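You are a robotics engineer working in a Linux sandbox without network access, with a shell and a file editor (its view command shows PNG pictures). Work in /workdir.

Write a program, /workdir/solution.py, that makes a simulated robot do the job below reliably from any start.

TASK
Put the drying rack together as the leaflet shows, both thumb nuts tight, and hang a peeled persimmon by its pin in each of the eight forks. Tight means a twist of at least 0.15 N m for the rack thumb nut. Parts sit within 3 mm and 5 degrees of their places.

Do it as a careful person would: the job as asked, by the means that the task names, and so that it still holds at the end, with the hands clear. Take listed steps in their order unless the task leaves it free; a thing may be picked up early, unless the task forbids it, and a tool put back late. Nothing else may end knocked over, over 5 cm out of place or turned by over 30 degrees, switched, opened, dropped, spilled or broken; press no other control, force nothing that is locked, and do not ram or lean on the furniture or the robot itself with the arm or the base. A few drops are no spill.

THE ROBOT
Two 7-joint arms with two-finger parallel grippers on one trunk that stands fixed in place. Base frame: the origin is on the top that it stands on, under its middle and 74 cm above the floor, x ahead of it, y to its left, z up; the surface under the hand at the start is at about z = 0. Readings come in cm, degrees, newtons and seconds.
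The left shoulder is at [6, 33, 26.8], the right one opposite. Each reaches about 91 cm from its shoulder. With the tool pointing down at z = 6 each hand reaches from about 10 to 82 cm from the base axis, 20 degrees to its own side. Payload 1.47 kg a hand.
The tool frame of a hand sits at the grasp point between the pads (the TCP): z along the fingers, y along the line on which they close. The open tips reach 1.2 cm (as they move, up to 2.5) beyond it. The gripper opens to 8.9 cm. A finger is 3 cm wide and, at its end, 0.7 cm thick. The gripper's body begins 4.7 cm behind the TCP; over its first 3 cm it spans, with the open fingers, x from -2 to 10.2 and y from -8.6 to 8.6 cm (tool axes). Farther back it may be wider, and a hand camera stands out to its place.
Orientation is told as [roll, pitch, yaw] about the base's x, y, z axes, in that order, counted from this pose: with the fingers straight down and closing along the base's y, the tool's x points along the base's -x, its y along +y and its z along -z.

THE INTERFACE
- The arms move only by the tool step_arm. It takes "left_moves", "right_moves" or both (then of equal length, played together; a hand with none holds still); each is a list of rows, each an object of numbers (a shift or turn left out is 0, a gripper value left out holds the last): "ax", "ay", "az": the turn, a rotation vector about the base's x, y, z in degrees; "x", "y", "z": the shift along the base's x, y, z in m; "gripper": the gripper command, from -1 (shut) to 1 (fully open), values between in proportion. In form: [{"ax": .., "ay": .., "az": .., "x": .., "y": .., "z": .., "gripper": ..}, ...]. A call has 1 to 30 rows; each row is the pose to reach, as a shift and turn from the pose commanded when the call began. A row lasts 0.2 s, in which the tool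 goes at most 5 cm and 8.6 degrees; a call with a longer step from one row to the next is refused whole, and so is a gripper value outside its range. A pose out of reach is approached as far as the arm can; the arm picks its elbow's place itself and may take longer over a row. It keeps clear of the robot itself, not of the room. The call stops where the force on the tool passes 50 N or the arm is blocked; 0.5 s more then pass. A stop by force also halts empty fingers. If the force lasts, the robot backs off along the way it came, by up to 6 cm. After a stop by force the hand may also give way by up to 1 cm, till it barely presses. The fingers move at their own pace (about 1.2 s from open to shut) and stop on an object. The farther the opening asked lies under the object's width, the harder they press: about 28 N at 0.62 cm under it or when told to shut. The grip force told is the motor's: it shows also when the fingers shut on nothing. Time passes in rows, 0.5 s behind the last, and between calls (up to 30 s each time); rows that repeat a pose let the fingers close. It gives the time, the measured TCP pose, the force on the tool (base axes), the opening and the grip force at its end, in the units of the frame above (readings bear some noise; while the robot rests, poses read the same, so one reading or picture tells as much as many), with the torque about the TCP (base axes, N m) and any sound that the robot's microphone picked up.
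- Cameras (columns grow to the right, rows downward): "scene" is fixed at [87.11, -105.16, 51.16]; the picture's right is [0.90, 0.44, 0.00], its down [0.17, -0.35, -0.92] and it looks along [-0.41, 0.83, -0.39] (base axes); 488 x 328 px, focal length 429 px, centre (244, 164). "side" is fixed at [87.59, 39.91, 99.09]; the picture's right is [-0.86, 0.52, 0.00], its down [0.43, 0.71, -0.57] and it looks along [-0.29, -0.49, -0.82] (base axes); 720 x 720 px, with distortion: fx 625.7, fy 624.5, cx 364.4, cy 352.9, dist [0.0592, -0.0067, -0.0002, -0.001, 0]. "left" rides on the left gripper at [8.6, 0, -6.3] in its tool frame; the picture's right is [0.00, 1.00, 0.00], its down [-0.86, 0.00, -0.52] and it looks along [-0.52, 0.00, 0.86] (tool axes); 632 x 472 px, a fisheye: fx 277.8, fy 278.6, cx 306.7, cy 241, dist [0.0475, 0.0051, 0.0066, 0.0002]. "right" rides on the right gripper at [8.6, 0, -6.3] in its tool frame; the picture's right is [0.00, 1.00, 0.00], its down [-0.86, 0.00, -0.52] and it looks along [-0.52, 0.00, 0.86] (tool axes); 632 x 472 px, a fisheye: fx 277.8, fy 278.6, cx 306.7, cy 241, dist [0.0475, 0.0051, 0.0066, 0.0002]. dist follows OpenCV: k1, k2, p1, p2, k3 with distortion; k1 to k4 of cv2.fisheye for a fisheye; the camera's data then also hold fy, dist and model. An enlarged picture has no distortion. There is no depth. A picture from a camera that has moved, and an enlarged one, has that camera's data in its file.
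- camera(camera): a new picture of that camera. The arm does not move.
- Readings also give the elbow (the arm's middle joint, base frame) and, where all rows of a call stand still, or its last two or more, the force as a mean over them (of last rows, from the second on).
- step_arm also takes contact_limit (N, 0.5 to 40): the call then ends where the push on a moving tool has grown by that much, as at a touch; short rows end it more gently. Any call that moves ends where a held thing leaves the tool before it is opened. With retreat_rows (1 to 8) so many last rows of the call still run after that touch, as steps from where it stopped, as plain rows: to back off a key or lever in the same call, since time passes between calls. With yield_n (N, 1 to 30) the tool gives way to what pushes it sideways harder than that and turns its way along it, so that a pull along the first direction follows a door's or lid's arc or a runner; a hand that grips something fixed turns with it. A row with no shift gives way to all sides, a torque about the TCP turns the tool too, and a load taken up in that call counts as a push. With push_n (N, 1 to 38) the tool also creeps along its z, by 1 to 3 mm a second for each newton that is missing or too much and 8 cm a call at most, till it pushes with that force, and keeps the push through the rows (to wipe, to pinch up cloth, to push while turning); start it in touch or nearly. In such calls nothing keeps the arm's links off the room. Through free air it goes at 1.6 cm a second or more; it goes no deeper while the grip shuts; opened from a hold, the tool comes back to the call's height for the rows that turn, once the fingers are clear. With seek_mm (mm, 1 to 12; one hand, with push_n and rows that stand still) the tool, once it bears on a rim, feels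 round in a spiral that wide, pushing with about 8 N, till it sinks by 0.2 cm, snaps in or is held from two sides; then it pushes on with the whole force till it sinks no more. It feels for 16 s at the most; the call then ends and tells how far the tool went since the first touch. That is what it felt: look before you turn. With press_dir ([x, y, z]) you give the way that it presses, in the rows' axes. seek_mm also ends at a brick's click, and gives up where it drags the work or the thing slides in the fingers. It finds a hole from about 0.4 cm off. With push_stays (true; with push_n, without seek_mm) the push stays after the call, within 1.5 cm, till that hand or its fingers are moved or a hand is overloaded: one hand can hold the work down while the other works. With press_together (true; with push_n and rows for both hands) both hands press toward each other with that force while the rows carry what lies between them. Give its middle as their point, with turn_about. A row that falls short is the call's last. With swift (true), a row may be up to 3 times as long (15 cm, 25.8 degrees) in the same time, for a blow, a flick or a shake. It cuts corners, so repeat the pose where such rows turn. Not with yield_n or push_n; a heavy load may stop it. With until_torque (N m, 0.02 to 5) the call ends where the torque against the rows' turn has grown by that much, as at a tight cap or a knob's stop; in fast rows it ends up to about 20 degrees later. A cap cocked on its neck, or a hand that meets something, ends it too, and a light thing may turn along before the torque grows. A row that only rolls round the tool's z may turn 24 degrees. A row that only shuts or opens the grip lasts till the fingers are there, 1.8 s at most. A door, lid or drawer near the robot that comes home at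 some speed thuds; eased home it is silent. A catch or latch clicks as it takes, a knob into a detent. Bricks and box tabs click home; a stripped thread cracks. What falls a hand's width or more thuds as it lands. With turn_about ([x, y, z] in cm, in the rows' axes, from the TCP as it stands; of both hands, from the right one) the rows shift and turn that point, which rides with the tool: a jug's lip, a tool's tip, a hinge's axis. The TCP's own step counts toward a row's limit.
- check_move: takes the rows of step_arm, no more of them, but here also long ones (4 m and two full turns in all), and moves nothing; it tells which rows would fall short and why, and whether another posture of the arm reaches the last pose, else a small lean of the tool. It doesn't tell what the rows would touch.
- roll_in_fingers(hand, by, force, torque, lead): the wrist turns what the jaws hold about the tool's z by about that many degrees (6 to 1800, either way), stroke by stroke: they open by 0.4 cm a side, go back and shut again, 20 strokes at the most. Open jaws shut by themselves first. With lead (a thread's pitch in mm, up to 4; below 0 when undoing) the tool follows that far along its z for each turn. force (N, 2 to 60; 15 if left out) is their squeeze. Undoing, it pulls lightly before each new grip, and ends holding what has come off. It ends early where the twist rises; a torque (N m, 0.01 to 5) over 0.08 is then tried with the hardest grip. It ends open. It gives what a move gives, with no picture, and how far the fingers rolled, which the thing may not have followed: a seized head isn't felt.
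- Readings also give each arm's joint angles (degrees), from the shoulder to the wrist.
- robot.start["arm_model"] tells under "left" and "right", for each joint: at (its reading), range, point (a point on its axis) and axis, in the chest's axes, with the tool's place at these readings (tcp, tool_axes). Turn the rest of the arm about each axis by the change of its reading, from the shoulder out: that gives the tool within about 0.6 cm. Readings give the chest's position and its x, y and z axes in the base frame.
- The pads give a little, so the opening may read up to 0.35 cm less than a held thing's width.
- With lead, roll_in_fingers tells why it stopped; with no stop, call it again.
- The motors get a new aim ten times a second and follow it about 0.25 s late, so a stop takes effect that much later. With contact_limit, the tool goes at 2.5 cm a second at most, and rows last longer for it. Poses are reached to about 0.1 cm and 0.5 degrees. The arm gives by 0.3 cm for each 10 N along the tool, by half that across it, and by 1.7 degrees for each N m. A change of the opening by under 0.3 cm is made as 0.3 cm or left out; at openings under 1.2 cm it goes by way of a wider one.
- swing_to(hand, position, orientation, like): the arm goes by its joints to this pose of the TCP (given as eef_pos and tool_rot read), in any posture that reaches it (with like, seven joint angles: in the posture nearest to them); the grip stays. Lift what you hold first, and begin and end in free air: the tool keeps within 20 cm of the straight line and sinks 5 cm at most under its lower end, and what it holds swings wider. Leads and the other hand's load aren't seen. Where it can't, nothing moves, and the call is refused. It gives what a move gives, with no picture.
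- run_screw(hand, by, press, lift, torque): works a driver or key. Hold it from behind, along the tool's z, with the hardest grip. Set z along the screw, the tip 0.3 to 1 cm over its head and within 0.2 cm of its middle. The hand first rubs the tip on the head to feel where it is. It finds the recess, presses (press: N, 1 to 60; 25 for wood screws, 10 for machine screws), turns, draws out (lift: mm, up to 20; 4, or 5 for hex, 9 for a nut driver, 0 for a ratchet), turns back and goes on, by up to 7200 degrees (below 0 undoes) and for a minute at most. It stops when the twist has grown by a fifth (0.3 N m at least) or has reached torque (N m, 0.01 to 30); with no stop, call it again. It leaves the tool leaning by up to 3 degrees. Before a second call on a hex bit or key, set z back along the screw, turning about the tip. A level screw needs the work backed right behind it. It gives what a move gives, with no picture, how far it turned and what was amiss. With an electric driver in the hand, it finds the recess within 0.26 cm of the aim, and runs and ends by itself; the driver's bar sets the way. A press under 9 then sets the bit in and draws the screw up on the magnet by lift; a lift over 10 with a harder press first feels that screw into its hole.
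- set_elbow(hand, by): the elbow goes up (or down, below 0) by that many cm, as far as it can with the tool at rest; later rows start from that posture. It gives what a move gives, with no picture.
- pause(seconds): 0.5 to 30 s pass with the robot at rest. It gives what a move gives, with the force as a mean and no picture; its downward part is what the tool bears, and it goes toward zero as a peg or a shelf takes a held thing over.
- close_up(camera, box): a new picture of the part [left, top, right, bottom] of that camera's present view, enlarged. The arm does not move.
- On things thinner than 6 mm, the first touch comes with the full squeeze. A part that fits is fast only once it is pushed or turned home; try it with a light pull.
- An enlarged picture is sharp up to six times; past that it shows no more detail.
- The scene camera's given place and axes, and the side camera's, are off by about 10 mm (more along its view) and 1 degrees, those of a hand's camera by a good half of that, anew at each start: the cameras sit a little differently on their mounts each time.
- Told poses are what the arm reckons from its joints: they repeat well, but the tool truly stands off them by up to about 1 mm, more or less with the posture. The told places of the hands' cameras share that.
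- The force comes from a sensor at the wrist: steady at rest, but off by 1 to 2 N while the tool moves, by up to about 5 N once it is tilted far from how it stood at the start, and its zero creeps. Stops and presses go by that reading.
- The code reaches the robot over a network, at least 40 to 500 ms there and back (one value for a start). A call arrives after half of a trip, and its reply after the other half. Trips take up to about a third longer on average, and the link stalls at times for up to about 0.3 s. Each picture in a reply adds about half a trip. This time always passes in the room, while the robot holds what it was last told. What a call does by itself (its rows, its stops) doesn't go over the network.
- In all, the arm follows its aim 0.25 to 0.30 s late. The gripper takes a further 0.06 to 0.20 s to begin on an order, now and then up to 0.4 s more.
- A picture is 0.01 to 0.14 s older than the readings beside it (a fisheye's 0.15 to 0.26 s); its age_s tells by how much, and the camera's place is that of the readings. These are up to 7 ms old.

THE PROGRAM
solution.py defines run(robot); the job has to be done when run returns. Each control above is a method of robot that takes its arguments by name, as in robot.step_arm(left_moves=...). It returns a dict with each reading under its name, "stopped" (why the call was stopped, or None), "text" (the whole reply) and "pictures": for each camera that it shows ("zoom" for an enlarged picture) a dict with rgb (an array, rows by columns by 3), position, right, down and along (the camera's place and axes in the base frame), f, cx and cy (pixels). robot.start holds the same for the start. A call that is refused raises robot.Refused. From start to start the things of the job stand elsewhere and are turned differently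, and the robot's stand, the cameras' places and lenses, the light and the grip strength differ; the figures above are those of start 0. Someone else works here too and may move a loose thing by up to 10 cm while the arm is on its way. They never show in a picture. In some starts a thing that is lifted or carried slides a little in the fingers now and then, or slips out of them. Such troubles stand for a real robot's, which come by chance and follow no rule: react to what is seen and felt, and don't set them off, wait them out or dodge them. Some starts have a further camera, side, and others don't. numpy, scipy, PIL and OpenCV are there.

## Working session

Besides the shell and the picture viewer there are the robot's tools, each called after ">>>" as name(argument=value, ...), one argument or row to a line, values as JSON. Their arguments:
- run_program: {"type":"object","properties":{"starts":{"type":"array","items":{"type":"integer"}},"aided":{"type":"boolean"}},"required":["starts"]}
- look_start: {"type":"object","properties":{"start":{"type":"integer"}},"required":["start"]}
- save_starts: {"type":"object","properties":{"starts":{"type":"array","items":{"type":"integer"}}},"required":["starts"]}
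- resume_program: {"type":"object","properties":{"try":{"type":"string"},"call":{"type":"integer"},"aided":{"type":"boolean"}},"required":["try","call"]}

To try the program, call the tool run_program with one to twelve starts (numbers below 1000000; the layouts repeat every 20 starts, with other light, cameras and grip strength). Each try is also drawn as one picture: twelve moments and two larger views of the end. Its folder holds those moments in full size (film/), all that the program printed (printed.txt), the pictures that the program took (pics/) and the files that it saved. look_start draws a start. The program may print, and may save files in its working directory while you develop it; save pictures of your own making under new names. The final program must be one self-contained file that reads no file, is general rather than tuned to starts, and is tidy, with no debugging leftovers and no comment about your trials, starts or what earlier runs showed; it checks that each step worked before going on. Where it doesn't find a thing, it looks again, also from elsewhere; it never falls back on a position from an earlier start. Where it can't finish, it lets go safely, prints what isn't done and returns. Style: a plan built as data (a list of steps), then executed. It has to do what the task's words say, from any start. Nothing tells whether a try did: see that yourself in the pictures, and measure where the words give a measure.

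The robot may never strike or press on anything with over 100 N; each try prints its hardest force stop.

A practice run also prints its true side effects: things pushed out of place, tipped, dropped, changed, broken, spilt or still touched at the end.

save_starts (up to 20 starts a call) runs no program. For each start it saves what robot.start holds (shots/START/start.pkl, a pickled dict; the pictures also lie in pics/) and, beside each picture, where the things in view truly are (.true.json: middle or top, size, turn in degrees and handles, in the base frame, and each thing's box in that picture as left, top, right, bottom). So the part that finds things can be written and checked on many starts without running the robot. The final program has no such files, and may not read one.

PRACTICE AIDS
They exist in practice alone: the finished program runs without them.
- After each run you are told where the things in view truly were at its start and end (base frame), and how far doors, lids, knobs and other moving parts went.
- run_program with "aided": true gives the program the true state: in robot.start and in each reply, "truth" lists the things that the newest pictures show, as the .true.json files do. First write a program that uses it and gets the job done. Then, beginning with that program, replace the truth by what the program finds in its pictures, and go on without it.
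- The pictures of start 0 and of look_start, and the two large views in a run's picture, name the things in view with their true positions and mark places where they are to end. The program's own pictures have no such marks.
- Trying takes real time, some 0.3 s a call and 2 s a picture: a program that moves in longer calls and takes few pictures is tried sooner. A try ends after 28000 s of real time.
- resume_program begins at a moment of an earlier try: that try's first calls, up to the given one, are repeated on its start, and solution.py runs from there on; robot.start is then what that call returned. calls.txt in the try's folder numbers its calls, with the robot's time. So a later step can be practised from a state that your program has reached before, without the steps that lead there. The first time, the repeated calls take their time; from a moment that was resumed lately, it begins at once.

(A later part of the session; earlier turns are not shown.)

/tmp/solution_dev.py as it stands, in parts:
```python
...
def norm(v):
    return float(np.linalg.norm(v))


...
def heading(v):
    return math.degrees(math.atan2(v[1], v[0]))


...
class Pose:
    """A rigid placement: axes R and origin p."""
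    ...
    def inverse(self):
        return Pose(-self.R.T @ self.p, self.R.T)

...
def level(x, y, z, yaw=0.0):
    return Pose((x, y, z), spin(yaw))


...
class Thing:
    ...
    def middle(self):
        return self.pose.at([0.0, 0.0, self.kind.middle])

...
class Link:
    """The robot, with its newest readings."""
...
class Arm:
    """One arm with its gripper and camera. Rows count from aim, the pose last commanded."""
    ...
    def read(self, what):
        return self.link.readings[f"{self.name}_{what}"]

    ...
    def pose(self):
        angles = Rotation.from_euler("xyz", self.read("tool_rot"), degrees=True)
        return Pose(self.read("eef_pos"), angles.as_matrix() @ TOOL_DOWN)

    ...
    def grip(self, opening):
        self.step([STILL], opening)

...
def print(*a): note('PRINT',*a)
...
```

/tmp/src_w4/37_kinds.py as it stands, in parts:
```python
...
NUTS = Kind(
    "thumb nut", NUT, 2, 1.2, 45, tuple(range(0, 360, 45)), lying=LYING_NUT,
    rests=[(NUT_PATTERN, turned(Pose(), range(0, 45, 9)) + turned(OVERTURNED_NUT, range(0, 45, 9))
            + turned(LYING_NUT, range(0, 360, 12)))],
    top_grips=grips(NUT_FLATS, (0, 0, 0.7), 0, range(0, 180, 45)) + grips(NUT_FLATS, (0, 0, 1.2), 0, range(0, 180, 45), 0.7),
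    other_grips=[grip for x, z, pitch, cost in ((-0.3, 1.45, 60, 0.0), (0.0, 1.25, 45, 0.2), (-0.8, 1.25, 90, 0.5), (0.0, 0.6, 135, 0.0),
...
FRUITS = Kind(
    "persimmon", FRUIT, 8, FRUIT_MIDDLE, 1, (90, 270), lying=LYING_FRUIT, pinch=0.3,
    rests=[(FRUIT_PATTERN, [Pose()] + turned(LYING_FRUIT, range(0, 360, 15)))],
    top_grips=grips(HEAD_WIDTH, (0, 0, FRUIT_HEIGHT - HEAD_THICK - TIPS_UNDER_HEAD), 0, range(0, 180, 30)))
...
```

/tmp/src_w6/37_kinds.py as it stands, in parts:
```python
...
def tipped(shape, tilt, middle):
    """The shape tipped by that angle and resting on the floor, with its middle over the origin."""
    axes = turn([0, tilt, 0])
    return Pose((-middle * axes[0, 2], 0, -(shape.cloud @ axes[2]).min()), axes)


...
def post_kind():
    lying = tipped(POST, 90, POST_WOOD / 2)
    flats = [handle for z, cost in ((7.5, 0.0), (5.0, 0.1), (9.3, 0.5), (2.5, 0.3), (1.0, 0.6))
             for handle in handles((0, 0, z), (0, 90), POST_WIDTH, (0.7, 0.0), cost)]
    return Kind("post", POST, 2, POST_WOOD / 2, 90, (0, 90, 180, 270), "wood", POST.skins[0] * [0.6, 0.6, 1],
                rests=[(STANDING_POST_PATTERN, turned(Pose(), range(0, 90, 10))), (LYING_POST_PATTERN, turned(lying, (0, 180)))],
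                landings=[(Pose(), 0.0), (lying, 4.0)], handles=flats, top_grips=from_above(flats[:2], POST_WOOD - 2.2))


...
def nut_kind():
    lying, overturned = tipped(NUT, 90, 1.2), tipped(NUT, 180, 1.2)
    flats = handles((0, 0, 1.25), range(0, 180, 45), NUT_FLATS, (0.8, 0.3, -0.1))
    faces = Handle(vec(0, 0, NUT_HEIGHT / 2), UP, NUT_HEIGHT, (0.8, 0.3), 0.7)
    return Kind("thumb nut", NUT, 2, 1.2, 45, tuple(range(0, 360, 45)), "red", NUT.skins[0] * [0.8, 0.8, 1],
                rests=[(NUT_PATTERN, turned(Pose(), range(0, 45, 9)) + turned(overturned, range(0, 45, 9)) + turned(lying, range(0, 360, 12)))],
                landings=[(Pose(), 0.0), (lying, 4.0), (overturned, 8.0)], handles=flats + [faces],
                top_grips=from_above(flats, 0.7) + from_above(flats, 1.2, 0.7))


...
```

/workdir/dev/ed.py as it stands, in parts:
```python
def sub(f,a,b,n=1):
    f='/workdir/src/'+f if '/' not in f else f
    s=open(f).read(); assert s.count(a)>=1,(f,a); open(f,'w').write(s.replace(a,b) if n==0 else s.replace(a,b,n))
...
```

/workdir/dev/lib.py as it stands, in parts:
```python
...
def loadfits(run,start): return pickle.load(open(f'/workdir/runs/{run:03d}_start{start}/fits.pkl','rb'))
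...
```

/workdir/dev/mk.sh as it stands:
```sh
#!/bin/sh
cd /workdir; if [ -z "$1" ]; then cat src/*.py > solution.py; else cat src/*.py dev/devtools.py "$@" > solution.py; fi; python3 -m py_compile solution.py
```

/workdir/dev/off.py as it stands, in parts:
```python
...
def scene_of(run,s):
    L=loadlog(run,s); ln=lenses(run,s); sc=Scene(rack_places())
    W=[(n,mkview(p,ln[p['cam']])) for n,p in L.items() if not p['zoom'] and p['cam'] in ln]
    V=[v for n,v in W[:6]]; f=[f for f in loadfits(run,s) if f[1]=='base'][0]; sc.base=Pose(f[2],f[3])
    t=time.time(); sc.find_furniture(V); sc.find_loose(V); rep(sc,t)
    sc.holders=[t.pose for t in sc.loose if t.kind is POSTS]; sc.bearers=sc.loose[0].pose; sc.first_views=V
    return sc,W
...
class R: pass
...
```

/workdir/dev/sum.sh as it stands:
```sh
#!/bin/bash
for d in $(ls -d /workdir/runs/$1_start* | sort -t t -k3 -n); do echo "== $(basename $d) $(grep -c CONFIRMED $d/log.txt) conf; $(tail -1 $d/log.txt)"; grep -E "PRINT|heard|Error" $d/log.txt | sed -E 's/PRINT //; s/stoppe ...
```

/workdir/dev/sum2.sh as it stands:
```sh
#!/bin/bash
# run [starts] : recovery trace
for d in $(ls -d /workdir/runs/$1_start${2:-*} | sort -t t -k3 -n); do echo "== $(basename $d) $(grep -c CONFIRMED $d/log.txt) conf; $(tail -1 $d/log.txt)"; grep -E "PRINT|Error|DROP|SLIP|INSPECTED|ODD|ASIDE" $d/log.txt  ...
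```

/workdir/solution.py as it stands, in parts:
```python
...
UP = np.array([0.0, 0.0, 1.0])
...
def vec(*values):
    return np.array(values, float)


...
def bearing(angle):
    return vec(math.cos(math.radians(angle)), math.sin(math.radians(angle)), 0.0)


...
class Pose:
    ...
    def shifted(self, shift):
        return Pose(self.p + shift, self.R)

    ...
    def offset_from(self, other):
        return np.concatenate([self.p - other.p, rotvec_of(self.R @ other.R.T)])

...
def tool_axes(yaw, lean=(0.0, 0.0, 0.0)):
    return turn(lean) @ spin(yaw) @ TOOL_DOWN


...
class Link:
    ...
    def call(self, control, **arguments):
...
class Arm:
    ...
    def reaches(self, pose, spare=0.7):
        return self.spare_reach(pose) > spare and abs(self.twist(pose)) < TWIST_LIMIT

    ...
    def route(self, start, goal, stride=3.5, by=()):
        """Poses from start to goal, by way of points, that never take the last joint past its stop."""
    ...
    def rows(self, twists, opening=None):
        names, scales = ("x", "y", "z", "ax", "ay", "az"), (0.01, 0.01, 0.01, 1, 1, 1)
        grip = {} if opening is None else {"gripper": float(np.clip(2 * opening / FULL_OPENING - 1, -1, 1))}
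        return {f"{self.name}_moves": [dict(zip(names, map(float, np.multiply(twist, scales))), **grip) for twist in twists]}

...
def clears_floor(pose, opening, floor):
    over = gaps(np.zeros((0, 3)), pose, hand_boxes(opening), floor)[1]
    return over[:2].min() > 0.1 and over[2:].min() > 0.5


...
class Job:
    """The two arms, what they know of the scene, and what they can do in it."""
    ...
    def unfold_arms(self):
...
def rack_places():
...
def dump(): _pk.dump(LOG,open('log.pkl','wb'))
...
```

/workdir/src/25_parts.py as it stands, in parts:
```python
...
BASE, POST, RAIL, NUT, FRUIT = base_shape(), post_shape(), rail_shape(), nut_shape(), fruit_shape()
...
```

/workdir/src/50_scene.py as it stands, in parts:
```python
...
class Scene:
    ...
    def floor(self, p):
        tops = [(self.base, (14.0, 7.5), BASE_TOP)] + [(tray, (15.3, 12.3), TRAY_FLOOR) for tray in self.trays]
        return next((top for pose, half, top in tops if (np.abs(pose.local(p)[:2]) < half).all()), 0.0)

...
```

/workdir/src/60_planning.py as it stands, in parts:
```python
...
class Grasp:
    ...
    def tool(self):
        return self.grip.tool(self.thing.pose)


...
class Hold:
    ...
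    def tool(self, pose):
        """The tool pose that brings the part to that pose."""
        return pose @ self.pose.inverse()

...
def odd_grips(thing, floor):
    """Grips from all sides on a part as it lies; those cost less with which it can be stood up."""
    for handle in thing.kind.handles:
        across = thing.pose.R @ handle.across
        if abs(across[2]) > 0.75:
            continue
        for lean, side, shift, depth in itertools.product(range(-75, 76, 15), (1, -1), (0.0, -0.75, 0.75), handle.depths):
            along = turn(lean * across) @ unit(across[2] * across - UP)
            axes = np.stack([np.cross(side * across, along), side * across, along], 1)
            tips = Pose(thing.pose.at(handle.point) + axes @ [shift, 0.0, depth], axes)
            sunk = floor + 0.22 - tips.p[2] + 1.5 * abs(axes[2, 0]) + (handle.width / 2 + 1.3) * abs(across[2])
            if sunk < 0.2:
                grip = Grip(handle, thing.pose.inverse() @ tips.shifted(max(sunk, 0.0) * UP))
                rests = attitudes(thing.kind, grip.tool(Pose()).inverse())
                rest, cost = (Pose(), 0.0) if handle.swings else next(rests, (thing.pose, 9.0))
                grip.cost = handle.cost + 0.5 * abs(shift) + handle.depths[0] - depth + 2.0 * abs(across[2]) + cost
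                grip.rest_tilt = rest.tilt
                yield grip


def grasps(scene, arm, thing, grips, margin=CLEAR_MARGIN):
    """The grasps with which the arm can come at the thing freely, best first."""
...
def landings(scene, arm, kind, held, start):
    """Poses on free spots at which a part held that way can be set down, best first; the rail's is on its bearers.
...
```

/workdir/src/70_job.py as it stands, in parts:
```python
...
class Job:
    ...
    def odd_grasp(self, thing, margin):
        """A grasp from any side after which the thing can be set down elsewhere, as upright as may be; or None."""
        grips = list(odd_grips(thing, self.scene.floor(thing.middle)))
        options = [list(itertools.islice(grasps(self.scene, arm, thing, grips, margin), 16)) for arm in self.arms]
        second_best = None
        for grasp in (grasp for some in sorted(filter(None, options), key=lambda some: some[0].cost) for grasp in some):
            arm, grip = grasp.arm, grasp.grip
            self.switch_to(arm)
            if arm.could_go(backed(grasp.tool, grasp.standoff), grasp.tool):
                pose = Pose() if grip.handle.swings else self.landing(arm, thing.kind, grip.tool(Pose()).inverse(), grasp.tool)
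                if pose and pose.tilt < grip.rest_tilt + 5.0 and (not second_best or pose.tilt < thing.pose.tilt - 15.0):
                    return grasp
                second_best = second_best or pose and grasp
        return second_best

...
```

```bash
cd /workdir; rm -rf /tmp/src_w7; cp -r src /tmp/src_w7; dev/sum.sh 029 10; dev/sum2.sh 029 37 40;  dev/sum2.sh 029 28 40
```

```text
== 029_start26 23 conf; 551 real 644 cpu 32
== 029_start27 23 conf; 573 real 671 cpu 36
== 029_start28 23 conf; 715 real 858 cpu 68
== 029_start29 23 conf; 555 real 725 cpu 31
== 029_start31 23 conf; 610 real 709 cpu 44
== 029_start32 23 conf; 622 real 728 cpu 46
461  fork 4: the persimmon has moved 
== 029_start34 23 conf; 553 real 689 cpu 31
== 029_start35 23 conf; 572 real 665 cpu 37
394  heard: thud | the held thing left the tool 
394  fork 3: the right hand was stopped: the held thing left the tool 
== 029_start37 23 conf; 820 real 977 cpu 107
269  a tight thumb nut on the first stud: the right hand was stopped: the held thing left the tool 
== 029_start39 23 conf; 557 real 667 cpu 33
== 029_start40 23 conf; 592 real 754 cpu 37
496  heard: thud | the held thing left the tool 
496  fork 7: the right hand was stopped: the held thing left the tool 
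== 029_start43 23 conf; 545 real 645 cpu 29
== 029_start37 23 conf; 820 real 977 cpu 107
88 INSPECTED r post [ 42.3 -42.7 5.7] t0 sup [0.54, 0.53, 0.57] true [42.3, -42.8, 7.1] t0
145 INSPECTED r nut [40.8 -3.8 1.3] t90 sup [0.52, 0.7, 0.6] true [40.8, -3.6, 1.3] t90
147 ODD r w2.6 lean 1 pitch 90 cost 4.1
163 ASIDE [52. 14. 1.8] t90
174 INSPECTED l nut [52. 14. 1.8] t90 sup [0.53, 0.64, 0.59] true [52.2, 14.1, 1.8] t90
176 ODD l w2.6 lean 15 pitch 105 cost 4.5
191 ASIDE [50.5 -4. 1.3] t90
203 INSPECTED r nut [50.5 -3.9 1.3] t90 sup [0.5, 0.57, 0.72] true [50.7, -4.1, 1.3] t90
259 ODD r w2.6 lean 30 pitch 60 cost 2.6
269 SLIP [[42.96, 46.03, 34.99], [49.27, -3.17, 12.96]]
269 a tight nut on the first stud: the right hand was stopped: the held thing left the tool
297 INSPECTED r nut [50.2 -4.9 0.7] t180 sup [0.51, 0.55, 0.69] true [50.2, -4.9, 1.0] t180
299 ODD r w2.6 lean 0 pitch 180 cost 8.5
314 ASIDE [61. -5.5 0.7] t180
324 INSPECTED r nut [61. -5.5 0.7] t180 sup [0.49, 0.58, 0.65] true [61.0, -5.5, 1.0] t180
328 ODD l w2.6 lean 60 pitch 120 cost 8.0
344 ASIDE [41.5 12.5 1.8] t90
353 INSPECTED l nut [41.5 12.6 1.8] t90 sup [0.56, 0.66, 0.66] true [41.6, 12.4, 1.8] t90
357 ODD r w2.6 lean 30 pitch 60 cost 1.3
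373 ASIDE [62.5 14. 1.7] t0
820 The rack is built and all eight perss hang in it.
== 029_start28 23 conf; 715 real 858 cpu 68
129 INSPECTED l nut [35.8 5.8 1.3] t90 sup [0.48, 0.68, 0.63] true [35.9, 6.0, 1.3] t90
131 ODD l w1.9 lean 0 pitch 90 cost 6.4
147 ASIDE [46. 15.5 1.8] t90
157 INSPECTED l nut [46. 15.5 1.7] t90 sup [0.56, 0.65, 0.69] true [46.2, 15.5, 1.8] t90
162 ODD r w2.6 lean 15 pitch 75 cost 4.2
177 ASIDE [44.5 20. 1.8] t90
190 INSPECTED l nut [44.6 20.1 1.7] t90 sup [0.6, 0.64, 0.68] true [44.7, 20.3, 1.8] t90
196 ODD l w2.6 lean 0 pitch 90 cost 4.3
210 ASIDE [50.5 21.5 1.8] t90
219 INSPECTED l nut [50.4 21.5 1.8] t90 sup [0.57, 0.64, 0.68] true [50.6, 21.4, 1.8] t90
257 ODD l w2.6 lean 60 pitch 30 cost 2.6
273 ASIDE [41.5 29. 1.7] t0
715 The rack is built and all eight perss hang in it.
```

```bash
cd /workdir; python3 - <<'E'
import pickle
s=pickle.load(open('shots/0/start.pkl','rb'))
m=s['arm_model']['left']
print(m if not isinstance(m,dict) else '\n'.join(f'{k}: {v}' for k,v in m.items()))
E
awk '$1>=219 && $1<=258' runs/029_start28/log.txt | cut -c1-330 | awk 'NR<=8 || NR>36'
```

```text
at: [48.1, -15.06, -9.84, 120.63, -2.67, 74.19, -140.66]
range: [[-175.0, 175.0], [-116.0, 118.0], [-175.0, 175.0], [-3.0, 181.0], [-175.0, 175.0], [-95.0, 178.0], [-175.0, 175.0]]
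point: [[6.0, 33.0, 0.0], [6.0, 33.0, 0.0], [0.92, 38.67, 28.3], [4.92, 35.55, 29.64], [32.28, 13.61, 27.79], [32.28, 13.61, 27.79], [38.17, 8.79, 18.09]]
axis: [[0.0, 0.0, -1.0], [0.7443, 0.6678, 0.0], [0.1735, -0.1934, -0.9657], [0.6231, 0.7809, -0.0444], [-0.7446, 0.6097, 0.2717], [0.6336, 0.7737, 0.0004], [-0.0008, 0.0002, 1.0]]
slides: [False, False, False, False, False, False, False]
tcp: [38.18, 8.79, 3.11]
tool_axes: [[-1.0, -0.0004, -0.0008], [-0.0004, 1.0, -0.0002], [0.0008, -0.0002, -1.0]]
219 locate nut [51.47 20.92  1.76] y60.4 t90.0 sup 0.66 moved [-0.07  0.02 -0.04]
219 recognise thumb nut [50.5 21.5  1.8] sc1.00 -> [50.4 21.5  1.8] t90 sup 0.66
219 INSPECTED l thumb nut [50.4 21.5  1.8] t90 sup [0.57, 0.64, 0.68] true [50.6, 21.4, 1.8] t90
222    [check_move] every row is in reach
223    [check_move] every row is in reach
224    [check_move] every row is in reach
225    [check_move] right hand would fall short: row 10, 11, 12 (row 10: the arm is stretched; short by 3.1 cm and 318.0 degrees; another posture of the arm reaches the last pose)
226    [check_move] every row is in reach
255    [check_move] every row is in reach
256    [check_move] every row is in reach
257    [check_move] every row is in reach
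257 ODD l w2.6 lean 60 pitch 30 cost 2.6 tips [-0.49 -0.49  0.96] open 4.6
```

```bash
cd /workdir; awk '$1>=226 && $1<=254' runs/029_start28/log.txt | cut -c1-230 | sed 's/\[check_move\]//' ; cat runs/02[5679]_start*/log.txt | grep "would fall short" | sed -E 's/.*\(row [0-9]+: //; s/short by.*degrees//; s/[0-9]+\.[0-9]//g' | sort | uniq -c | sort -rn | head -20
```

```text
226     every row is in reach
227     every row is in reach
228     every row is in reach
229     every row is in reach
230     right hand would fall short: row 10, 11, 12 (row 10: the arm is stretched; short by 3.1 cm and 318.0 degrees; another posture of the arm reaches the last pose)
231     every row is in reach
232     every row is in reach
233     every row is in reach
234     every row is in reach
235     every row is in reach
236     every row is in reach
237     every row is in reach
238     every row is in reach
239     every row is in reach
240     every row is in reach
241     every row is in reach
242     every row is in reach
243     every row is in reach
244     every row is in reach
245     every row is in reach
246     every row is in reach
247     every row is in reach
248     every row is in reach
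249     every row is in reach
250     every row is in reach
251     every row is in reach
252     every row is in reach
253     every row is in reach
254     every row is in reach
    232 the arm would meet the robot's body; ; another posture of the arm reaches the last pose)
    101 joint 7 at its end (1 is at the shoulder); ; another posture of the arm reaches the last pose)
      7 joint 2, 7 at its end (1 is at the shoulder); ; another posture of the arm reaches the last pose)
      4 the arm would meet the robot's body;  about the base axes)
      4 the arm is stretched; ; another posture of the arm reaches the last pose)
      1 joint 5, 6 at its end (1 is at the shoulder); ; another posture of the arm reaches the last pose)
      1 joint 1, 7 at its end (1 is at the shoulder); ; another posture of the arm reaches the last pose)
      1 joint 1, 5 at its end (1 is at the shoulder); ; another posture of the arm reaches the last pose)
```

```bash
cd /workdir; cat > /tmp/t7.py <<'E'
exec(open('/workdir/dev/off.py').read())
def setup2(run,s,n=3):
    sc,W=scene_of(run,s); r=R(); r.start=pickle.load(open(f'/workdir/shots/{s%20}/start.pkl','rb')); link=Link(r); arms=[Arm(link,n) for n in('right','left')]
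    rail=sc.bearers; sc.bearers=min((t@level(0,y,1.5) for t in sc.trays for y in (-5,5)),key=lambda p:norm(p.p-rail.p))
    for p in sc.places[:n]: p.seen=level(*p.seat)
    sc.loose=[t for t in sc.loose if t.kind in (NUTS,FRUITS)]
    return sc,arms
if __name__=='__main__':
  for s,calls in ((28,(129,157,190,219)),(37,(145,174,203))):
    sc,arms=setup2(29,s); F=loadfits(29,s)
    th=[t for t in sc.loose if t.kind is NUTS and t.pose.tilt>50][0]
    for c in calls:
        f=[f for f in F if f[0]==c and f[1]=='nut'][-1]; th.pose=Pose(f[2],f[3]); print(s,c,th.middle.round(1),'axis',round(heading(th.pose.R[:,2])))
        G=list(odd_grips(th,sc.floor(th.middle)))
        for a in arms:
            O=list(itertools.islice(grasps(sc,a,th,[g for g in G if g.rest_tilt<10]),16)); o=[]
            for g in O[:16]:
                l=next(landings(sc,a,NUTS,g.grip.tool(Pose()).inverse(),g.tool),None)
                o.append(f"L{math.degrees(math.acos(-g.tool.R[2,2])):.0f}P{math.degrees(math.acos(-g.grip.tips.R[2,2])):.0f}c{g.cost:.1f}>{l and round(l.tilt)}")
            print('  ',a.name[0],len(O),*o)
E
timeout 550 python3 /tmp/t7.py
```

```text
28 129 [35.8  5.8  1.3] axis -105
   r 0
   l 0
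28 157 [46.  15.5  1.7] axis -179
   r 2 L30P60c3.7>90 L30P60c4.3>90
   l 0
28 190 [44.6 20.1  1.7] axis -120
   r 0
   l 4 L30P60c1.8>0 L30P60c2.4>0 L30P60c3.0>0 L30P60c3.6>0
28 219 [50.4 21.5  1.8] axis 150
   r 4 L30P60c1.7>90 L30P60c2.1>90 L30P60c2.3>90 L30P60c2.7>90
   l 2 L60P30c2.6>0 L60P30c3.2>0
37 145 [40.8 -3.8  1.3] axis -87
   r 0
   l 0
37 174 [52.  14.   1.8] axis -150
   r 0
   l 2 L30P60c4.2>0 L30P60c4.5>0
37 203 [50.5 -3.9  1.3] axis 150
   r 4 L30P60c2.6>90 L30P60c3.2>90 L30P60c3.6>90 L30P60c4.2>90
   l 0
```

```bash
cd /workdir; awk '$1>=190 && $1<=196' runs/029_start28/log.txt | grep check_move | cut -c1-230; awk '$1>=174 && $1<=176' runs/029_start37/log.txt | grep check_move | cut -c1-230
cat > /tmp/e2.py <<'E'
exec(open('/workdir/dev/ed.py').read())
sub('37_kinds.py','landings=[(Pose(), 0.0), (lying, 4.0), (overturned, 8.0)], handles=flats + [faces],','landings=[(Pose(), 0.0), (tipped(NUT, 15, 1.2), 0.5), (lying, 7.0), (overturned, 14.0)], handles=flats + [faces],')
sub('37_kinds.py','landings=[(Pose(), 0.0), (lying, 4.0)], handles=flats','landings=[(Pose(), 0.0), (lying, 7.0)], handles=flats')
sub('70_job.py','pose.tilt < grip.rest_tilt + 5.0','pose.tilt < grip.rest_tilt + 16.0')
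sub('60_planning.py','next(rests, (thing.pose, 9.0))','next(rests, (thing.pose, 15.0))')
E
python3 /tmp/e2.py; sed -i 's/g.rest_tilt<10/g.rest_tilt<20/' /tmp/t7.py; timeout 550 python3 /tmp/t7.py
```

```text
191    [check_move] left hand would fall short: row 6, 7, 8 (row 6: the arm would meet the robot's body; short by 0.2 cm and 76.0 degrees; another posture of the arm reaches the last pose)
192    [check_move] left hand would fall short: row 6, 7, 8 (row 6: the arm would meet the robot's body; short by 0.2 cm and 76.0 degrees; another posture of the arm reaches the last pose)
193    [check_move] left hand would fall short: row 6, 7, 8 (row 6: the arm would meet the robot's body; short by 0.2 cm and 77.0 degrees; another posture of the arm reaches the last pose)
194    [check_move] left hand would fall short: row 6, 7, 8 (row 6: the arm would meet the robot's body; short by 0.2 cm and 77.0 degrees; another posture of the arm reaches the last pose)
195    [check_move] every row is in reach
196    [check_move] every row is in reach
175    [check_move] every row is in reach
176    [check_move] every row is in reach
28 129 [35.8  5.8  1.3] axis -105
   r 0
   l 0
28 157 [46.  15.5  1.7] axis -179
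   r 14 L15P75c1.8>90 L15P75c2.1>15 L15P75c2.2>90 L15P75c2.4>90 L15P75c2.5>15 L15P75c2.7>15 L15P75c2.8>90 L15P75c3.1>15 L30P60c3.2>15 L30P60c3.7>15 L30P60c3.8>15 L30P60c3.8>15 L30P60c4.3>15 L30P60c4.4>15
   l 0
28 190 [44.6 20.1  1.7] axis -120
   r 0
   l 16 L15P75c1.5>15 L30P60c1.8>15 L15P75c1.8>15 L15P75c1.9>15 L15P75c2.1>15 L15P75c2.2>15 L30P60c2.4>15 L30P60c2.4>15 L15P75c2.4>15 L15P75c2.5>15 L45P45c2.6>15 L30P60c2.6>15 L15P75c2.8>15 L45P45c3.0>15 L30P60c3.0>15 L30P60c3.0>15
28 219 [50.4 21.5  1.8] axis 150
   r 16 L15P75c1.7>90 L30P60c1.7>15 L30P60c1.8>15 L15P75c2.0>90 L30P60c2.1>15 L15P75c2.1>90 L15P75c2.3>90 L30P60c2.3>15 L30P60c2.4>15 L15P75c2.4>90 L30P60c2.6>15 L15P75c2.6>90 L30P60c2.7>15 L15P75c2.7>90 L15P75c3.0>90 L30P60c3.2>15
   l 12 L45P45c1.9>15 L45P45c2.0>15 L60P30c2.2>15 L45P45c2.3>15 L45P45c2.5>15 L45P45c2.6>15 L60P30c2.6>0 L60P30c2.7>15 L60P30c2.8>15 L45P45c2.9>15 L60P30c3.2>0 L60P30c3.3>15
37 145 [40.8 -3.8  1.3] axis -87
   r 0
   l 0
37 174 [52.  14.   1.8] axis -150
   r 0
   l 12 L15P75c3.3>15 L15P75c3.5>15 L15P75c3.6>15 L15P75c3.8>15 L15P75c3.9>15 L15P75c4.0>15 L15P75c4.0>15 L30P60c4.2>15 L15P75c4.3>15 L30P60c4.4>15 L30P60c4.5>15 L30P60c4.9>15
37 203 [50.5 -3.9  1.3] axis 150
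   r 16 L15P75c1.8>15 L15P75c2.2>15 L15P75c2.2>15 L30P60c2.6>15 L15P75c2.6>15 L15P75c2.6>15 L45P45c2.9>15 L15P75c2.9>15 L15P75c3.0>15 L30P60c3.2>15 L45P45c3.3>15 L15P75c3.3>15 L30P60c3.4>15 L45P45c3.5>15 L30P60c3.6>15 L45P45c3.9>15
   l 6 L45P45c2.3>15 L45P45c2.3>15 L45P45c2.6>15 L45P45c2.9>15 L45P45c3.0>15 L45P45c3.1>15
```

```bash
cd /workdir; cat dev/drops.py; dev/mk.sh dev/trace.py
```

```text
import random as _rd
_BUDGET={POSTS:1,RAILS:2,NUTS:3,FRUITS:6}; _P={POSTS:0.6,RAILS:0.7,NUTS:0.6,FRUITS:0.5}
_tr=Job.travel; _pa=Job.put_aside; _ASIDE=[0]
def _pa2(j):
    _ASIDE[0]=1
    try: _pa(j)
    finally: _ASIDE[0]=0
Job.put_aside=_pa2
def _tr2(j,arm,goal):
    h=j.hold
    if h and _BUDGET[h.kind]>0 and _rd.random()<_P[h.kind]*(0.15 if _ASIDE[0] else 1):
        _BUDGET[h.kind]-=1
        P=way_to(j.scene,arm,goal,h); u=_rd.random(); S=np.cumsum([0]+[norm((b.p-a.p)*[1,1,0.15]) for a,b in zip(P,P[1:])]); k=int(np.searchsorted(S,u*S[-1]*0.95)); k=max(1,min(k,len(P)-1))
        P=P+P[-1:]*3
        if k>6: arm.follow(P[:k-6]); P=P[k-6:]; k=6
        rows=arm.rows([p.offset_from(arm.aim) for p in P[:k+3]]); R=rows[arm.name+'_moves']
        for r in R[k-1:]: r['gripper']=float(np.clip(2*(h.grip.width+1.0)/FULL_OPENING-1,-1,1))
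        j.link.call('step_arm',**rows); arm.aim=arm.pose; arm.wait(1.0); arm.grip(max(0.0,h.grip.width-h.kind.pinch))
        note('DROP',h.kind.name,np.round(h.now.at([0,0,h.kind.middle]),1),'base',np.round(j.scene.base.local(h.now.p),1))
        raise Trouble('injected')
    _tr(j,arm,goal)
Job.travel=_tr2
```

>>> run_program(
  starts=[48,57,68,77],
  aided=true,
)

```text
start 48: the program ran to its end; ended at 1385 s after 669 calls; force stops 0; side effects: none; picture: runs/030_start48/film.png
truly, at the start (base frame, cm): drying rack base middle [53.7, -7.8, 2.4], turned -9.0 degrees; rack post middle [41.2, -41.6, 7.1], turned 83.0 degrees; rack post middle [42.3, -32.6, 7.1], turned 83.0 degrees; fork rail middle [55.3, 26.9, 2.3], turned 179.0 degrees; peeled persimmon middle [61.6, -47.8, 3.8], turned 83.0 degrees; peeled persimmon middle [62.6, -39.6, 3.8], turned 120.0 degrees; peeled persimmon middle [63.5, -31.5, 3.8], turned 157.0 degrees; peeled persimmon middle [49.7, -46.8, 3.8], turned -66.0 degrees; peeled persimmon middle [53.6, -38.5, 3.8], turned -129.0 degrees; peeled persimmon middle [54.6, -30.4, 3.8], turned -92.0 degrees; peeled persimmon middle [63.0, 15.0, 3.8], turned -48.0 degrees; peeled persimmon middle [54.5, 15.0, 3.8], turned -11.0 degrees; rack thumb nut middle [40.2, 16.1, 1.5], turned 10.0 degrees; rack thumb nut middle [35.9, 6.0, 1.3], turned -16.0 degrees; drying rack leaflet middle [24.0, -8.0, 13.3], turned 90.0 degrees; fork rail tray middle [52.5, 22.0, 0.8], turned 90.0 degrees
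truly, at the end (base frame, cm): drying rack base middle [53.7, -7.9, 2.4], turned -9.0 degrees; rack post middle [61.6, -9.1, 8.6], turned 78.0 degrees; rack post middle [45.8, -6.6, 8.6], turned 78.0 degrees; fork rail middle [53.8, -8.0, 13.3], turned 171.0 degrees; peeled persimmon middle [57.0, -13.0, 10.0], turned -171.0 degrees; peeled persimmon middle [65.0, -14.2, 10.0], turned -143.0 degrees; peeled persimmon middle [66.3, -5.4, 10.0], turned 67.0 degrees; peeled persimmon middle [41.3, -10.6, 10.0], turned 25.0 degrees; peeled persimmon middle [49.2, -11.8, 10.0], turned -37.0 degrees; peeled persimmon middle [42.6, -1.5, 10.0], turned -7.0 degrees; peeled persimmon middle [58.6, -4.2, 10.0], turned -115.0 degrees; peeled persimmon middle [50.7, -2.9, 10.0], turned -83.0 degrees; rack thumb nut middle [61.6, -9.1, 15.0], turned 29.0 degrees; rack thumb nut middle [45.8, -6.6, 15.0], turned -155.0 degrees; patchwork cloth middle [32.0, 48.3, 2.4], its own corners [[31.7, 49.5, 0.6], [35.0, 59.9, 0.6], [29.1, 44.7, 3.1], [35.2, 43.0, 1.4]], 15% lying open; flat bamboo basket middle [34.5, 49.5, 1.8], turned 90.0 degrees

start 57: the program ran to its end; ended at 1418 s after 719 calls; force stops 0; side effects: none; picture: runs/030_start57/film.png
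truly, at the start (base frame, cm): drying rack base middle [52.6, -19.2, 2.4], turned -4.0 degrees; rack post middle [41.9, -51.8, 7.1], turned 88.0 degrees; rack post middle [42.3, -42.8, 7.1], turned 88.0 degrees; fork rail middle [51.8, 17.8, 2.3], turned -179.0 degrees; peeled persimmon middle [62.7, -56.4, 3.8], turned 88.0 degrees; peeled persimmon middle [63.1, -48.2, 3.8], turned 125.0 degrees; peeled persimmon middle [63.4, -40.0, 3.8], turned 162.0 degrees; peeled persimmon middle [47.5, -56.1, 3.8], turned 83.0 degrees; peeled persimmon middle [54.1, -47.8, 3.8], turned -124.0 degrees; peeled persimmon middle [54.4, -39.6, 3.8], turned -87.0 degrees; peeled persimmon middle [62.4, 5.9, 3.8], turned -47.0 degrees; peeled persimmon middle [53.9, 5.8, 3.8], turned -10.0 degrees; rack thumb nut middle [46.3, 7.9, 1.5], turned 162.0 degrees; rack thumb nut middle [40.8, -3.6, 1.3], turned -177.0 degrees; fork rail tray middle [51.8, 12.8, 0.8], turned 91.0 degrees; drying rack leaflet middle [24.0, -18.0, 13.3], turned 90.0 degrees
truly, at the end (base frame, cm): drying rack base middle [52.5, -19.2, 2.4], turned -4.0 degrees; rack post middle [60.4, -19.8, 8.6], turned 84.0 degrees; rack post middle [44.5, -18.6, 8.6], turned 83.0 degrees; fork rail middle [52.5, -19.2, 13.3], turned 176.0 degrees; peeled persimmon middle [64.9, -15.6, 10.0], turned 23.0 degrees; peeled persimmon middle [48.9, -14.3, 10.0], turned 42.0 degrees; peeled persimmon middle [64.2, -24.6, 10.0], turned -97.0 degrees; peeled persimmon middle [40.3, -22.5, 10.0], turned -169.0 degrees; peeled persimmon middle [56.2, -23.9, 10.0], turned -25.0 degrees; peeled persimmon middle [56.8, -14.9, 10.0], turned -169.0 degrees; peeled persimmon middle [40.9, -13.8, 10.0], turned -120.0 degrees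; peeled persimmon middle [48.2, -23.4, 10.0], turned 17.0 degrees; rack thumb nut middle [60.4, -19.8, 15.0], turned -11.0 degrees; rack thumb nut middle [44.5, -18.6, 15.0], turned 121.0 degrees; patchwork cloth middle [32.0, 38.3, 2.4], its own corners [[31.7, 39.5, 0.6], [35.0, 49.9, 0.6], [29.1, 34.7, 3.1], [35.2, 33.0, 1.4]], 15% lying open; flat bamboo basket middle [34.5, 39.5, 1.8], turned 90.0 degrees

start 68: the program ran to its end; ended at 1867 s after 785 calls; force stops 0; side effects: none; picture: runs/030_start68/film.png
truly, at the start (base frame, cm): drying rack base middle [53.7, -7.8, 2.4], turned -9.0 degrees; rack post middle [41.2, -41.6, 7.1], turned 83.0 degrees; rack post middle [42.3, -32.6, 7.1], turned 83.0 degrees; fork rail middle [55.3, 26.9, 2.3], turned 179.0 degrees; peeled persimmon middle [61.6, -47.8, 3.8], turned 83.0 degrees; peeled persimmon middle [62.6, -39.6, 3.8], turned 120.0 degrees; peeled persimmon middle [63.5, -31.5, 3.8], turned 157.0 degrees; peeled persimmon middle [49.7, -46.8, 3.8], turned -66.0 degrees; peeled persimmon middle [53.6, -38.5, 3.8], turned -129.0 degrees; peeled persimmon middle [54.6, -30.4, 3.8], turned -92.0 degrees; peeled persimmon middle [63.0, 15.0, 3.8], turned -48.0 degrees; peeled persimmon middle [54.5, 15.0, 3.8], turned -11.0 degrees; rack thumb nut middle [40.2, 16.1, 1.5], turned 10.0 degrees; rack thumb nut middle [35.9, 6.0, 1.3], turned -16.0 degrees; persimmon tray middle [52.6, -38.4, 1.3], turned 83.0 degrees; fork rail tray middle [52.5, 22.0, 0.8], turned 90.0 degrees
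truly, at the end (base frame, cm): drying rack base middle [53.7, -7.8, 2.4], turned -9.0 degrees; rack post middle [61.6, -9.0, 8.6], turned 79.0 degrees; rack post middle [45.8, -6.6, 8.6], turned 78.0 degrees; fork rail middle [53.8, -7.9, 13.3], turned 171.0 degrees; peeled persimmon middle [57.2, -12.9, 10.0], turned -173.0 degrees; peeled persimmon middle [65.1, -14.1, 10.0], turned -167.0 degrees; peeled persimmon middle [66.3, -5.2, 10.0], turned 67.0 degrees; peeled persimmon middle [41.4, -10.5, 10.0], turned 37.0 degrees; peeled persimmon middle [49.2, -11.7, 10.0], turned -39.0 degrees; peeled persimmon middle [50.6, -2.8, 10.0], turned 161.0 degrees; peeled persimmon middle [58.5, -4.0, 10.0], turned -114.0 degrees; peeled persimmon middle [42.6, -1.7, 10.0], turned -85.0 degrees; rack thumb nut middle [45.8, -6.6, 15.0], turned 25.0 degrees; rack thumb nut middle [61.6, -9.0, 15.0], turned 161.0 degrees; patchwork cloth middle [32.0, 48.3, 2.4], its own corners [[31.7, 49.5, 0.6], [35.0, 59.9, 0.6], [29.1, 44.7, 3.1], [35.2, 43.0, 1.4]], 15% lying open; flat bamboo basket middle [34.5, 49.5, 1.8], turned 90.0 degrees

start 77: the program ran to its end; ended at 1345 s after 641 calls; force stops 0; side effects: none; picture: runs/030_start77/film.png
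truly, at the start (base frame, cm): drying rack base middle [52.6, -19.2, 2.4], turned -4.0 degrees; rack post middle [41.9, -51.8, 7.1], turned 88.0 degrees; rack post middle [42.3, -42.8, 7.1], turned 88.0 degrees; fork rail middle [51.8, 17.8, 2.3], turned -179.0 degrees; peeled persimmon middle [62.7, -56.4, 3.8], turned 88.0 degrees; peeled persimmon middle [63.1, -48.2, 3.8], turned 125.0 degrees; peeled persimmon middle [63.4, -40.0, 3.8], turned 162.0 degrees; peeled persimmon middle [47.5, -56.1, 3.8], turned 83.0 degrees; peeled persimmon middle [54.1, -47.8, 3.8], turned -124.0 degrees; peeled persimmon middle [54.4, -39.6, 3.8], turned -87.0 degrees; peeled persimmon middle [62.4, 5.9, 3.8], turned -47.0 degrees; peeled persimmon middle [53.9, 5.8, 3.8], turned -10.0 degrees; rack thumb nut middle [46.3, 7.9, 1.5], turned 162.0 degrees; rack thumb nut middle [40.8, -3.6, 1.3], turned -177.0 degrees; fork rail tray middle [51.8, 12.8, 0.8], turned 91.0 degrees; drying rack leaflet middle [24.0, -18.0, 13.3], turned 90.0 degrees
truly, at the end (base frame, cm): drying rack base middle [52.5, -19.1, 2.4], turned -4.0 degrees; rack post middle [60.6, -19.7, 8.6], turned 84.0 degrees; rack post middle [44.5, -18.6, 8.6], turned 84.0 degrees; fork rail middle [52.5, -19.2, 13.3], turned 177.0 degrees; peeled persimmon middle [40.7, -13.9, 10.0], turned 42.0 degrees; peeled persimmon middle [64.8, -15.4, 10.0], turned 41.0 degrees; peeled persimmon middle [64.1, -24.4, 10.0], turned -115.0 degrees; peeled persimmon middle [40.3, -23.0, 10.0], turned -155.0 degrees; peeled persimmon middle [48.2, -23.4, 10.0], turned -14.0 degrees; peeled persimmon middle [56.1, -23.9, 10.0], turned 5.0 degrees; peeled persimmon middle [48.7, -14.5, 10.0], turned -124.0 degrees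; peeled persimmon middle [56.8, -14.8, 10.0], turned -138.0 degrees; rack thumb nut middle [60.6, -19.7, 15.0], turned -11.0 degrees; rack thumb nut middle [44.5, -18.6, 15.0], turned 168.0 degrees; patchwork cloth middle [32.0, 38.3, 2.4], its own corners [[31.7, 39.5, 0.6], [35.0, 49.9, 0.6], [29.1, 34.7, 3.1], [35.2, 33.0, 1.4]], 15% lying open; flat bamboo basket middle [34.5, 39.5, 1.8], turned 90.0 degrees
```

```bash
cd /workdir; dev/sum2.sh 030 '*' 40
```

```text
== 030_start48 23 conf; 669 real 767 cpu 64
135 INSPECTED l nut [35.9 5.7 1.3] t90 sup [0.51, 0.67, 0.61] true [35.9, 6.0, 1.3] t90
137 ODD l w1.9 lean 0 pitch 90 cost 9.6
148 SLIP [[45.06, 15.92, 12.06], [42.86, -46.07, 34.76]]
148 a tight nut on the first stud: the left hand was stopped: the held thing left the tool
408 SLIP [[42.98, 45.99, 34.95], [63.58, -31.36, 25.18]]
408 fork 1: the right hand was stopped: the held thing left the tool
481 SLIP [[54.52, 15.0, 19.58], [42.96, -45.97, 35.0]]
481 fork 3: the left hand was stopped: the held thing left the tool
669 The rack is built and all eight perss hang in it.
== 030_start57 23 conf; 719 real 847 cpu 96
131 INSPECTED r nut [40.8 -3.8 1.3] t90 sup [0.52, 0.67, 0.6] true [40.8, -3.6, 1.3] t90
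133 ODD r w2.6 lean 1 pitch 90 cost 7.2
148 ASIDE [52. 14. 1.8] t90
159 INSPECTED l nut [52.1 13.8 1.8] t90 sup [0.59, 0.63, 0.66] true [52.1, 14.0, 1.8] t90
167 ODD l w2.6 lean 0 pitch 90 cost 7.3
182 ASIDE [50.5 -4. 1.3] t90
194 INSPECTED r nut [50.4 -3.9 1.3] t90 sup [0.54, 0.55, 0.73] true [50.6, -4.1, 1.3] t90
197 ODD r w2.6 lean 15 pitch 75 cost 2.0
214 ASIDE [62.5 20. 1.9] t15
446 SLIP [[42.96, 45.98, 35.04], [63.16, -48.19, 20.99]]
446 fork 1: the right hand was stopped: the held thing left the tool
473 SLIP [[42.95, 45.99, 35.01], [63.09, -48.44, 23.14]]
473 fork 1: the right hand was stopped: the held thing left the tool
547 INSPECTED r pers [ 63.1 -47.7 2.7] t0 sup [0.69, 0.39, 0.64] true [63.0, -47.7, 3.8] t0
719 The rack is built and all eight perss hang in it.
== 030_start68 23 conf; 785 real 997 cpu 98
132 INSPECTED l nut [35.8 5.7 1.3] t90 sup [0.53, 0.67, 0.65] true [35.9, 6.0, 1.3] t90
137 ODD l w1.9 lean 0 pitch 90 cost 8.6
153 ASIDE [46. 15.5 1.8] t90
162 INSPECTED l nut [46.1 15.5 1.8] t90 sup [0.55, 0.67, 0.67] true [46.3, 15.6, 1.8] t90
180 ODD r w2.6 lean 15 pitch 75 cost 7.1
190 SLIP [[43.0, 46.02, 34.97], [45.35, 15.65, 11.45]]
190 a tight nut on the first stud: the right hand was stopped: the held thing left the tool
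216 INSPECTED l nut [52.1 11.9 1.8] t90 sup [0.6, 0.7, 0.7] true [52.1, 12.2, 1.8] t90
216 ODD none 0.55
221 ODD l w1.6 lean 0 pitch 0 cost 0.0
235 ASIDE [52. 20. 2.7] t0
244 INSPECTED l nut [52.1 11.9 1.8] t90 sup [0.6, 0.7, 0.68] true [52.1, 12.2, 1.8] t90
248 ODD r w2.6 lean 15 pitch 75 cost 7.7
263 ASIDE [44.5 20. 1.8] t90
274 INSPECTED l nut [44.6 19.9 1.8] t90 sup [0.61, 0.7, 0.67] true [44.7, 20.2, 1.8] t90
276 ODD l w2.6 lean 15 pitch 75 cost 1.5
291 ASIDE [40. 21.5 1.9] t15
294 a tight nut on the first stud: the left hand fell short of its goal
296 a tight nut on the first stud: the left hand fell short of its goal
298 a tight nut on the first stud: the left hand fell short of its goal
648 fork 5: the pers has moved
785 The rack is built and all eight perss hang in it.
== 030_start77 23 conf; 641 real 746 cpu 57
127 INSPECTED r nut [40.8 -3.8 1.3] t90 sup [0.53, 0.57, 0.7] true [40.8, -3.6, 1.3] t90
129 ODD r w2.6 lean 0 pitch 90 cost 7.1
144 ASIDE [52. 14. 1.8] t90
155 INSPECTED l nut [52. 13.9 1.8] t90 sup [0.51, 0.62, 0.62] true [52.3, 14.1, 1.8] t90
157 ODD l w2.6 lean 15 pitch 75 cost 2.9
169 a tight nut on the first stud: the left hand fell short of its goal
179 ASIDE [41.5 12.5 1.9] t15
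432 fork 2: the pers has moved
641 The rack is built and all eight perss hang in it.
```

```bash
cd /workdir; awk '$1>=276 && $1<=312' runs/030_start68/log.txt | cut -c1-260; echo; awk '$1>=157 && $1<=182' runs/030_start77/log.txt | cut -c1-260; echo;  awk '$1>=159 && $1<=167' runs/030_start57/log.txt | cut -c1-200
```

```text
276    [check_move] every row is in reach
276 ODD l w2.6 lean 15 pitch 75 cost 1.5 tips [-0.    0.29  1.17] open 4.6
279 settled thumb nut [45.22 20.98  1.79] y149.8 t89.9 sup [0.61, 0.7, 0.67, 0.7]
283 took thumb nut open 4.6 l [44.24, 19.45, 5.91] [-0.6, -14.9, 60.1] F [-0.1, 0.2, -0.5] T [-0.04, -0.01, -0.02] o 2.59 g 19.9 q [5, 6, 19, 143, -31, 34, -70]
284    [check_move] every row is in reach
287 in hand thumb nut change [-0.02  0.01 -0.03  0.01 -0.16 -0.08] o 2.59 g 19.4
289    [step_arm] stopped in row 9 (left hand): the force on the tool (touch)
291 ASIDE [40.  21.5  1.9] t15
293    [step_arm] left hand out of reach, approached as far as the arm can: row 6 (row 6: the arm would meet the robot's body; short by 0.4 cm and 0.0 degrees)
294    [step_arm] left hand out of reach, approached as far as the arm can: row 1 (row 1: the arm would meet the robot's body; short by 3.6 cm and 7.0 degrees)
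294 TROUBLE the left hand fell short of its goal
294 PRINT a tight thumb nut on the first stud: the left hand fell short of its goal
295    [step_arm] left hand out of reach, approached as far as the arm can: row 1 (row 1: the arm would meet the robot's body; short by 0.5 cm and 0.0 degrees)
296    [step_arm] left hand out of reach, approached as far as the arm can: row 1 (row 1: the arm would meet the robot's body; short by 2.4 cm and 0.0 degrees)
296 TROUBLE the left hand fell short of its goal
296 PRINT a tight thumb nut on the first stud: the left hand fell short of its goal
297    [step_arm] left hand out of reach, approached as far as the arm can: row 1 (row 1: the arm would meet the robot's body; short by 0.5 cm and 0.0 degrees)
298    [step_arm] left hand out of reach, approached as far as the arm can: row 1 (row 1: the arm would meet the robot's body; short by 2.4 cm and 0.0 degrees)
298 TROUBLE the left hand fell short of its goal
298 PRINT a tight thumb nut on the first stud: the left hand fell short of its goal
299    [step_arm] left hand out of reach, approached as far as the arm can: row 1 (row 1: the arm would meet the robot's body; short by 0.5 cm and 0.0 degrees)
300    [step_arm] left hand out of reach, approached as far as the arm can: row 1 (row 1: the arm would meet the robot's body; short by 2.4 cm and 0.0 degrees)
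302 MOVED rack thumb nut [39.7 21.6  1.5] yaw 158.0 tilt 0 2.6

157    [check_move] every row is in reach
157 ODD l w2.6 lean 15 pitch 75 cost 2.9 tips [0.21 0.21 1.17] open 4.6
160 settled thumb nut [53.04 14.53  1.82] y120.6 t90.2 sup [0.51, 0.62, 0.62, 0.67]
164 took thumb nut open 4.6 l [51.44, 13.62, 5.86] [-0.5, -14.9, 30.9] F [0.4, 0.1, 0.7] T [0.0, 0.05, -0.01] o 2.6 g 27.5 q [25, 16, 1, 130, -27, 28, -100]
165    [check_move] every row is in reach
167    [step_arm] left hand out of reach, approached as far as the arm can: row 14 (row 14: joint 5 at its end (1 is at the shoulder); short by 0.9 cm and 0.0 degrees)
168 in hand thumb nut change [-0.03  0.   -0.07 -0.02  0.3  -0.03] o 2.6 g 27.5
169    [step_arm] left hand out of reach, approached as far as the arm can: row 2 (row 2: joint 5 at its end (1 is at the shoulder); short by 0.9 cm and 0.0 degrees)
169 TROUBLE the left hand fell short of its goal
169 PRINT a tight thumb nut on the first stud: the left hand fell short of its goal
172    [check_move] left hand would fall short: row 4 (row 4: joint 5 at its end (1 is at the shoulder); short by 2.5 cm and 0.0 degrees; another posture of the arm reaches the last pose)
173    [check_move] every row is in reach
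175 in hand thumb nut change [ 0.01  0.   -0.01 -0.01  0.02 -0.03] o 2.6 g 28.1
177    [step_arm] stopped in row 9 (left hand): the force on the tool (touch)
179 ASIDE [41.5 12.5  1.9] t15

159 locate nut [52.63 14.83  1.76] y173.4 t89.9 sup 0.66 moved [ 0.03 -0.21 -0.04]
159 recognise thumb nut [52.  14.   1.8] sc1.00 -> [52.1 13.8  1.8] t90 sup 0.66
159 INSPECTED l thumb nut [52.1 13.8  1.8] t90 sup [0.59, 0.63, 0.66] true [52.1, 14.0, 1.8] t90
160    [check_move] left hand would fall short: row 6, 7, 8 (row 6: joint 7 at its end (1 is at the shoulder); short by 0.1 cm and 79.0 degrees; another posture of the arm reaches the last pose)
161    [check_move] left hand would fall short: row 6, 7, 8 (row 6: joint 7 at its end (1 is at the shoulder); short by 0.1 cm and 79.0 degrees; another posture of the arm reaches the last pose)
162    [check_move] left hand would fall short: row 6, 7, 8 (row 6: joint 7 at its end (1 is at the shoulder); short by 0.1 cm and 79.0 degrees; another posture of the arm reaches the last pose)
163    [check_move] left hand would fall short: row 6, 7, 8 (row 6: joint 7 at its end (1 is at the shoulder); short by 0.1 cm and 79.0 degrees; another posture of the arm reaches the last pose)
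164    [check_move] left hand would fall short: row 6, 7, 8 (row 6: joint 7 at its end (1 is at the shoulder); short by 0.2 cm and 80.0 degrees; another posture of the arm reaches the last pose)
165    [check_move] left hand would fall short: row 6, 7, 8 (row 6: joint 7 at its end (1 is at the shoulder); short by 0.2 cm and 80.0 degrees; another posture of the arm reaches the last pose)
166    [check_move] every row is in reach
167    [check_move] every row is in reach
167 ODD l w2.6 lean 0 pitch 90 cost 7.3 tips [0.8  0.   1.25] open 4.6
```

```bash
cd /workdir; cat > /tmp/probe.py <<'E'
import pickle
def run(robot):
    job=Job(robot,rack_places()); job.unfold_arms(); arm=job.arms[1]; rng=np.random.default_rng(int(abs(robot.start['right_eef_pos'][0])*100)); out=[]
    while len(out)<900:
        p=vec(rng.uniform(26,70),rng.uniform(-25,45),rng.uniform(3,14)); lean=rng.choice([0,15,30,45,60],p=[.08,.12,.25,.25,.3])
        pose=Pose(p,tool_axes(rng.uniform(0,360),lean*bearing(rng.uniform(0,360))))
        if not arm.reaches(pose) or not clears_floor(Pose([*p[:2],5.0],pose.R),4.5,0.0): continue
        goals=(pose.shifted(12*UP),pose)
        poses=[q for a,b in zip((arm.aim,*goals),goals) for q in arm.route(a,b)[::-5][::-1]]
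        t=job.link.call('check_move',**arm.rows([q.offset_from(arm.aim) for q in poses[:30]]))['text']
        out.append((pose.p,pose.R,len(poses),t))
    pickle.dump(out,open('probe.pkl','wb'))
E
cat src/*.py /tmp/probe.py > solution.py; awk '$1>=288 && $1<=302' runs/030_start68/calls.txt
```

```text
288 734.0 s step_arm
289 736.9 s step_arm
290 738.5 s step_arm
291 740.6 s step_arm
292 743.5 s step_arm
293 745.7 s step_arm
294 747.1 s step_arm
295 748.3 s step_arm
296 749.6 s step_arm
297 750.8 s step_arm
298 752.1 s step_arm
299 753.3 s step_arm
300 754.6 s step_arm
301 759.3 s step_arm
302 759.8 s camera
```

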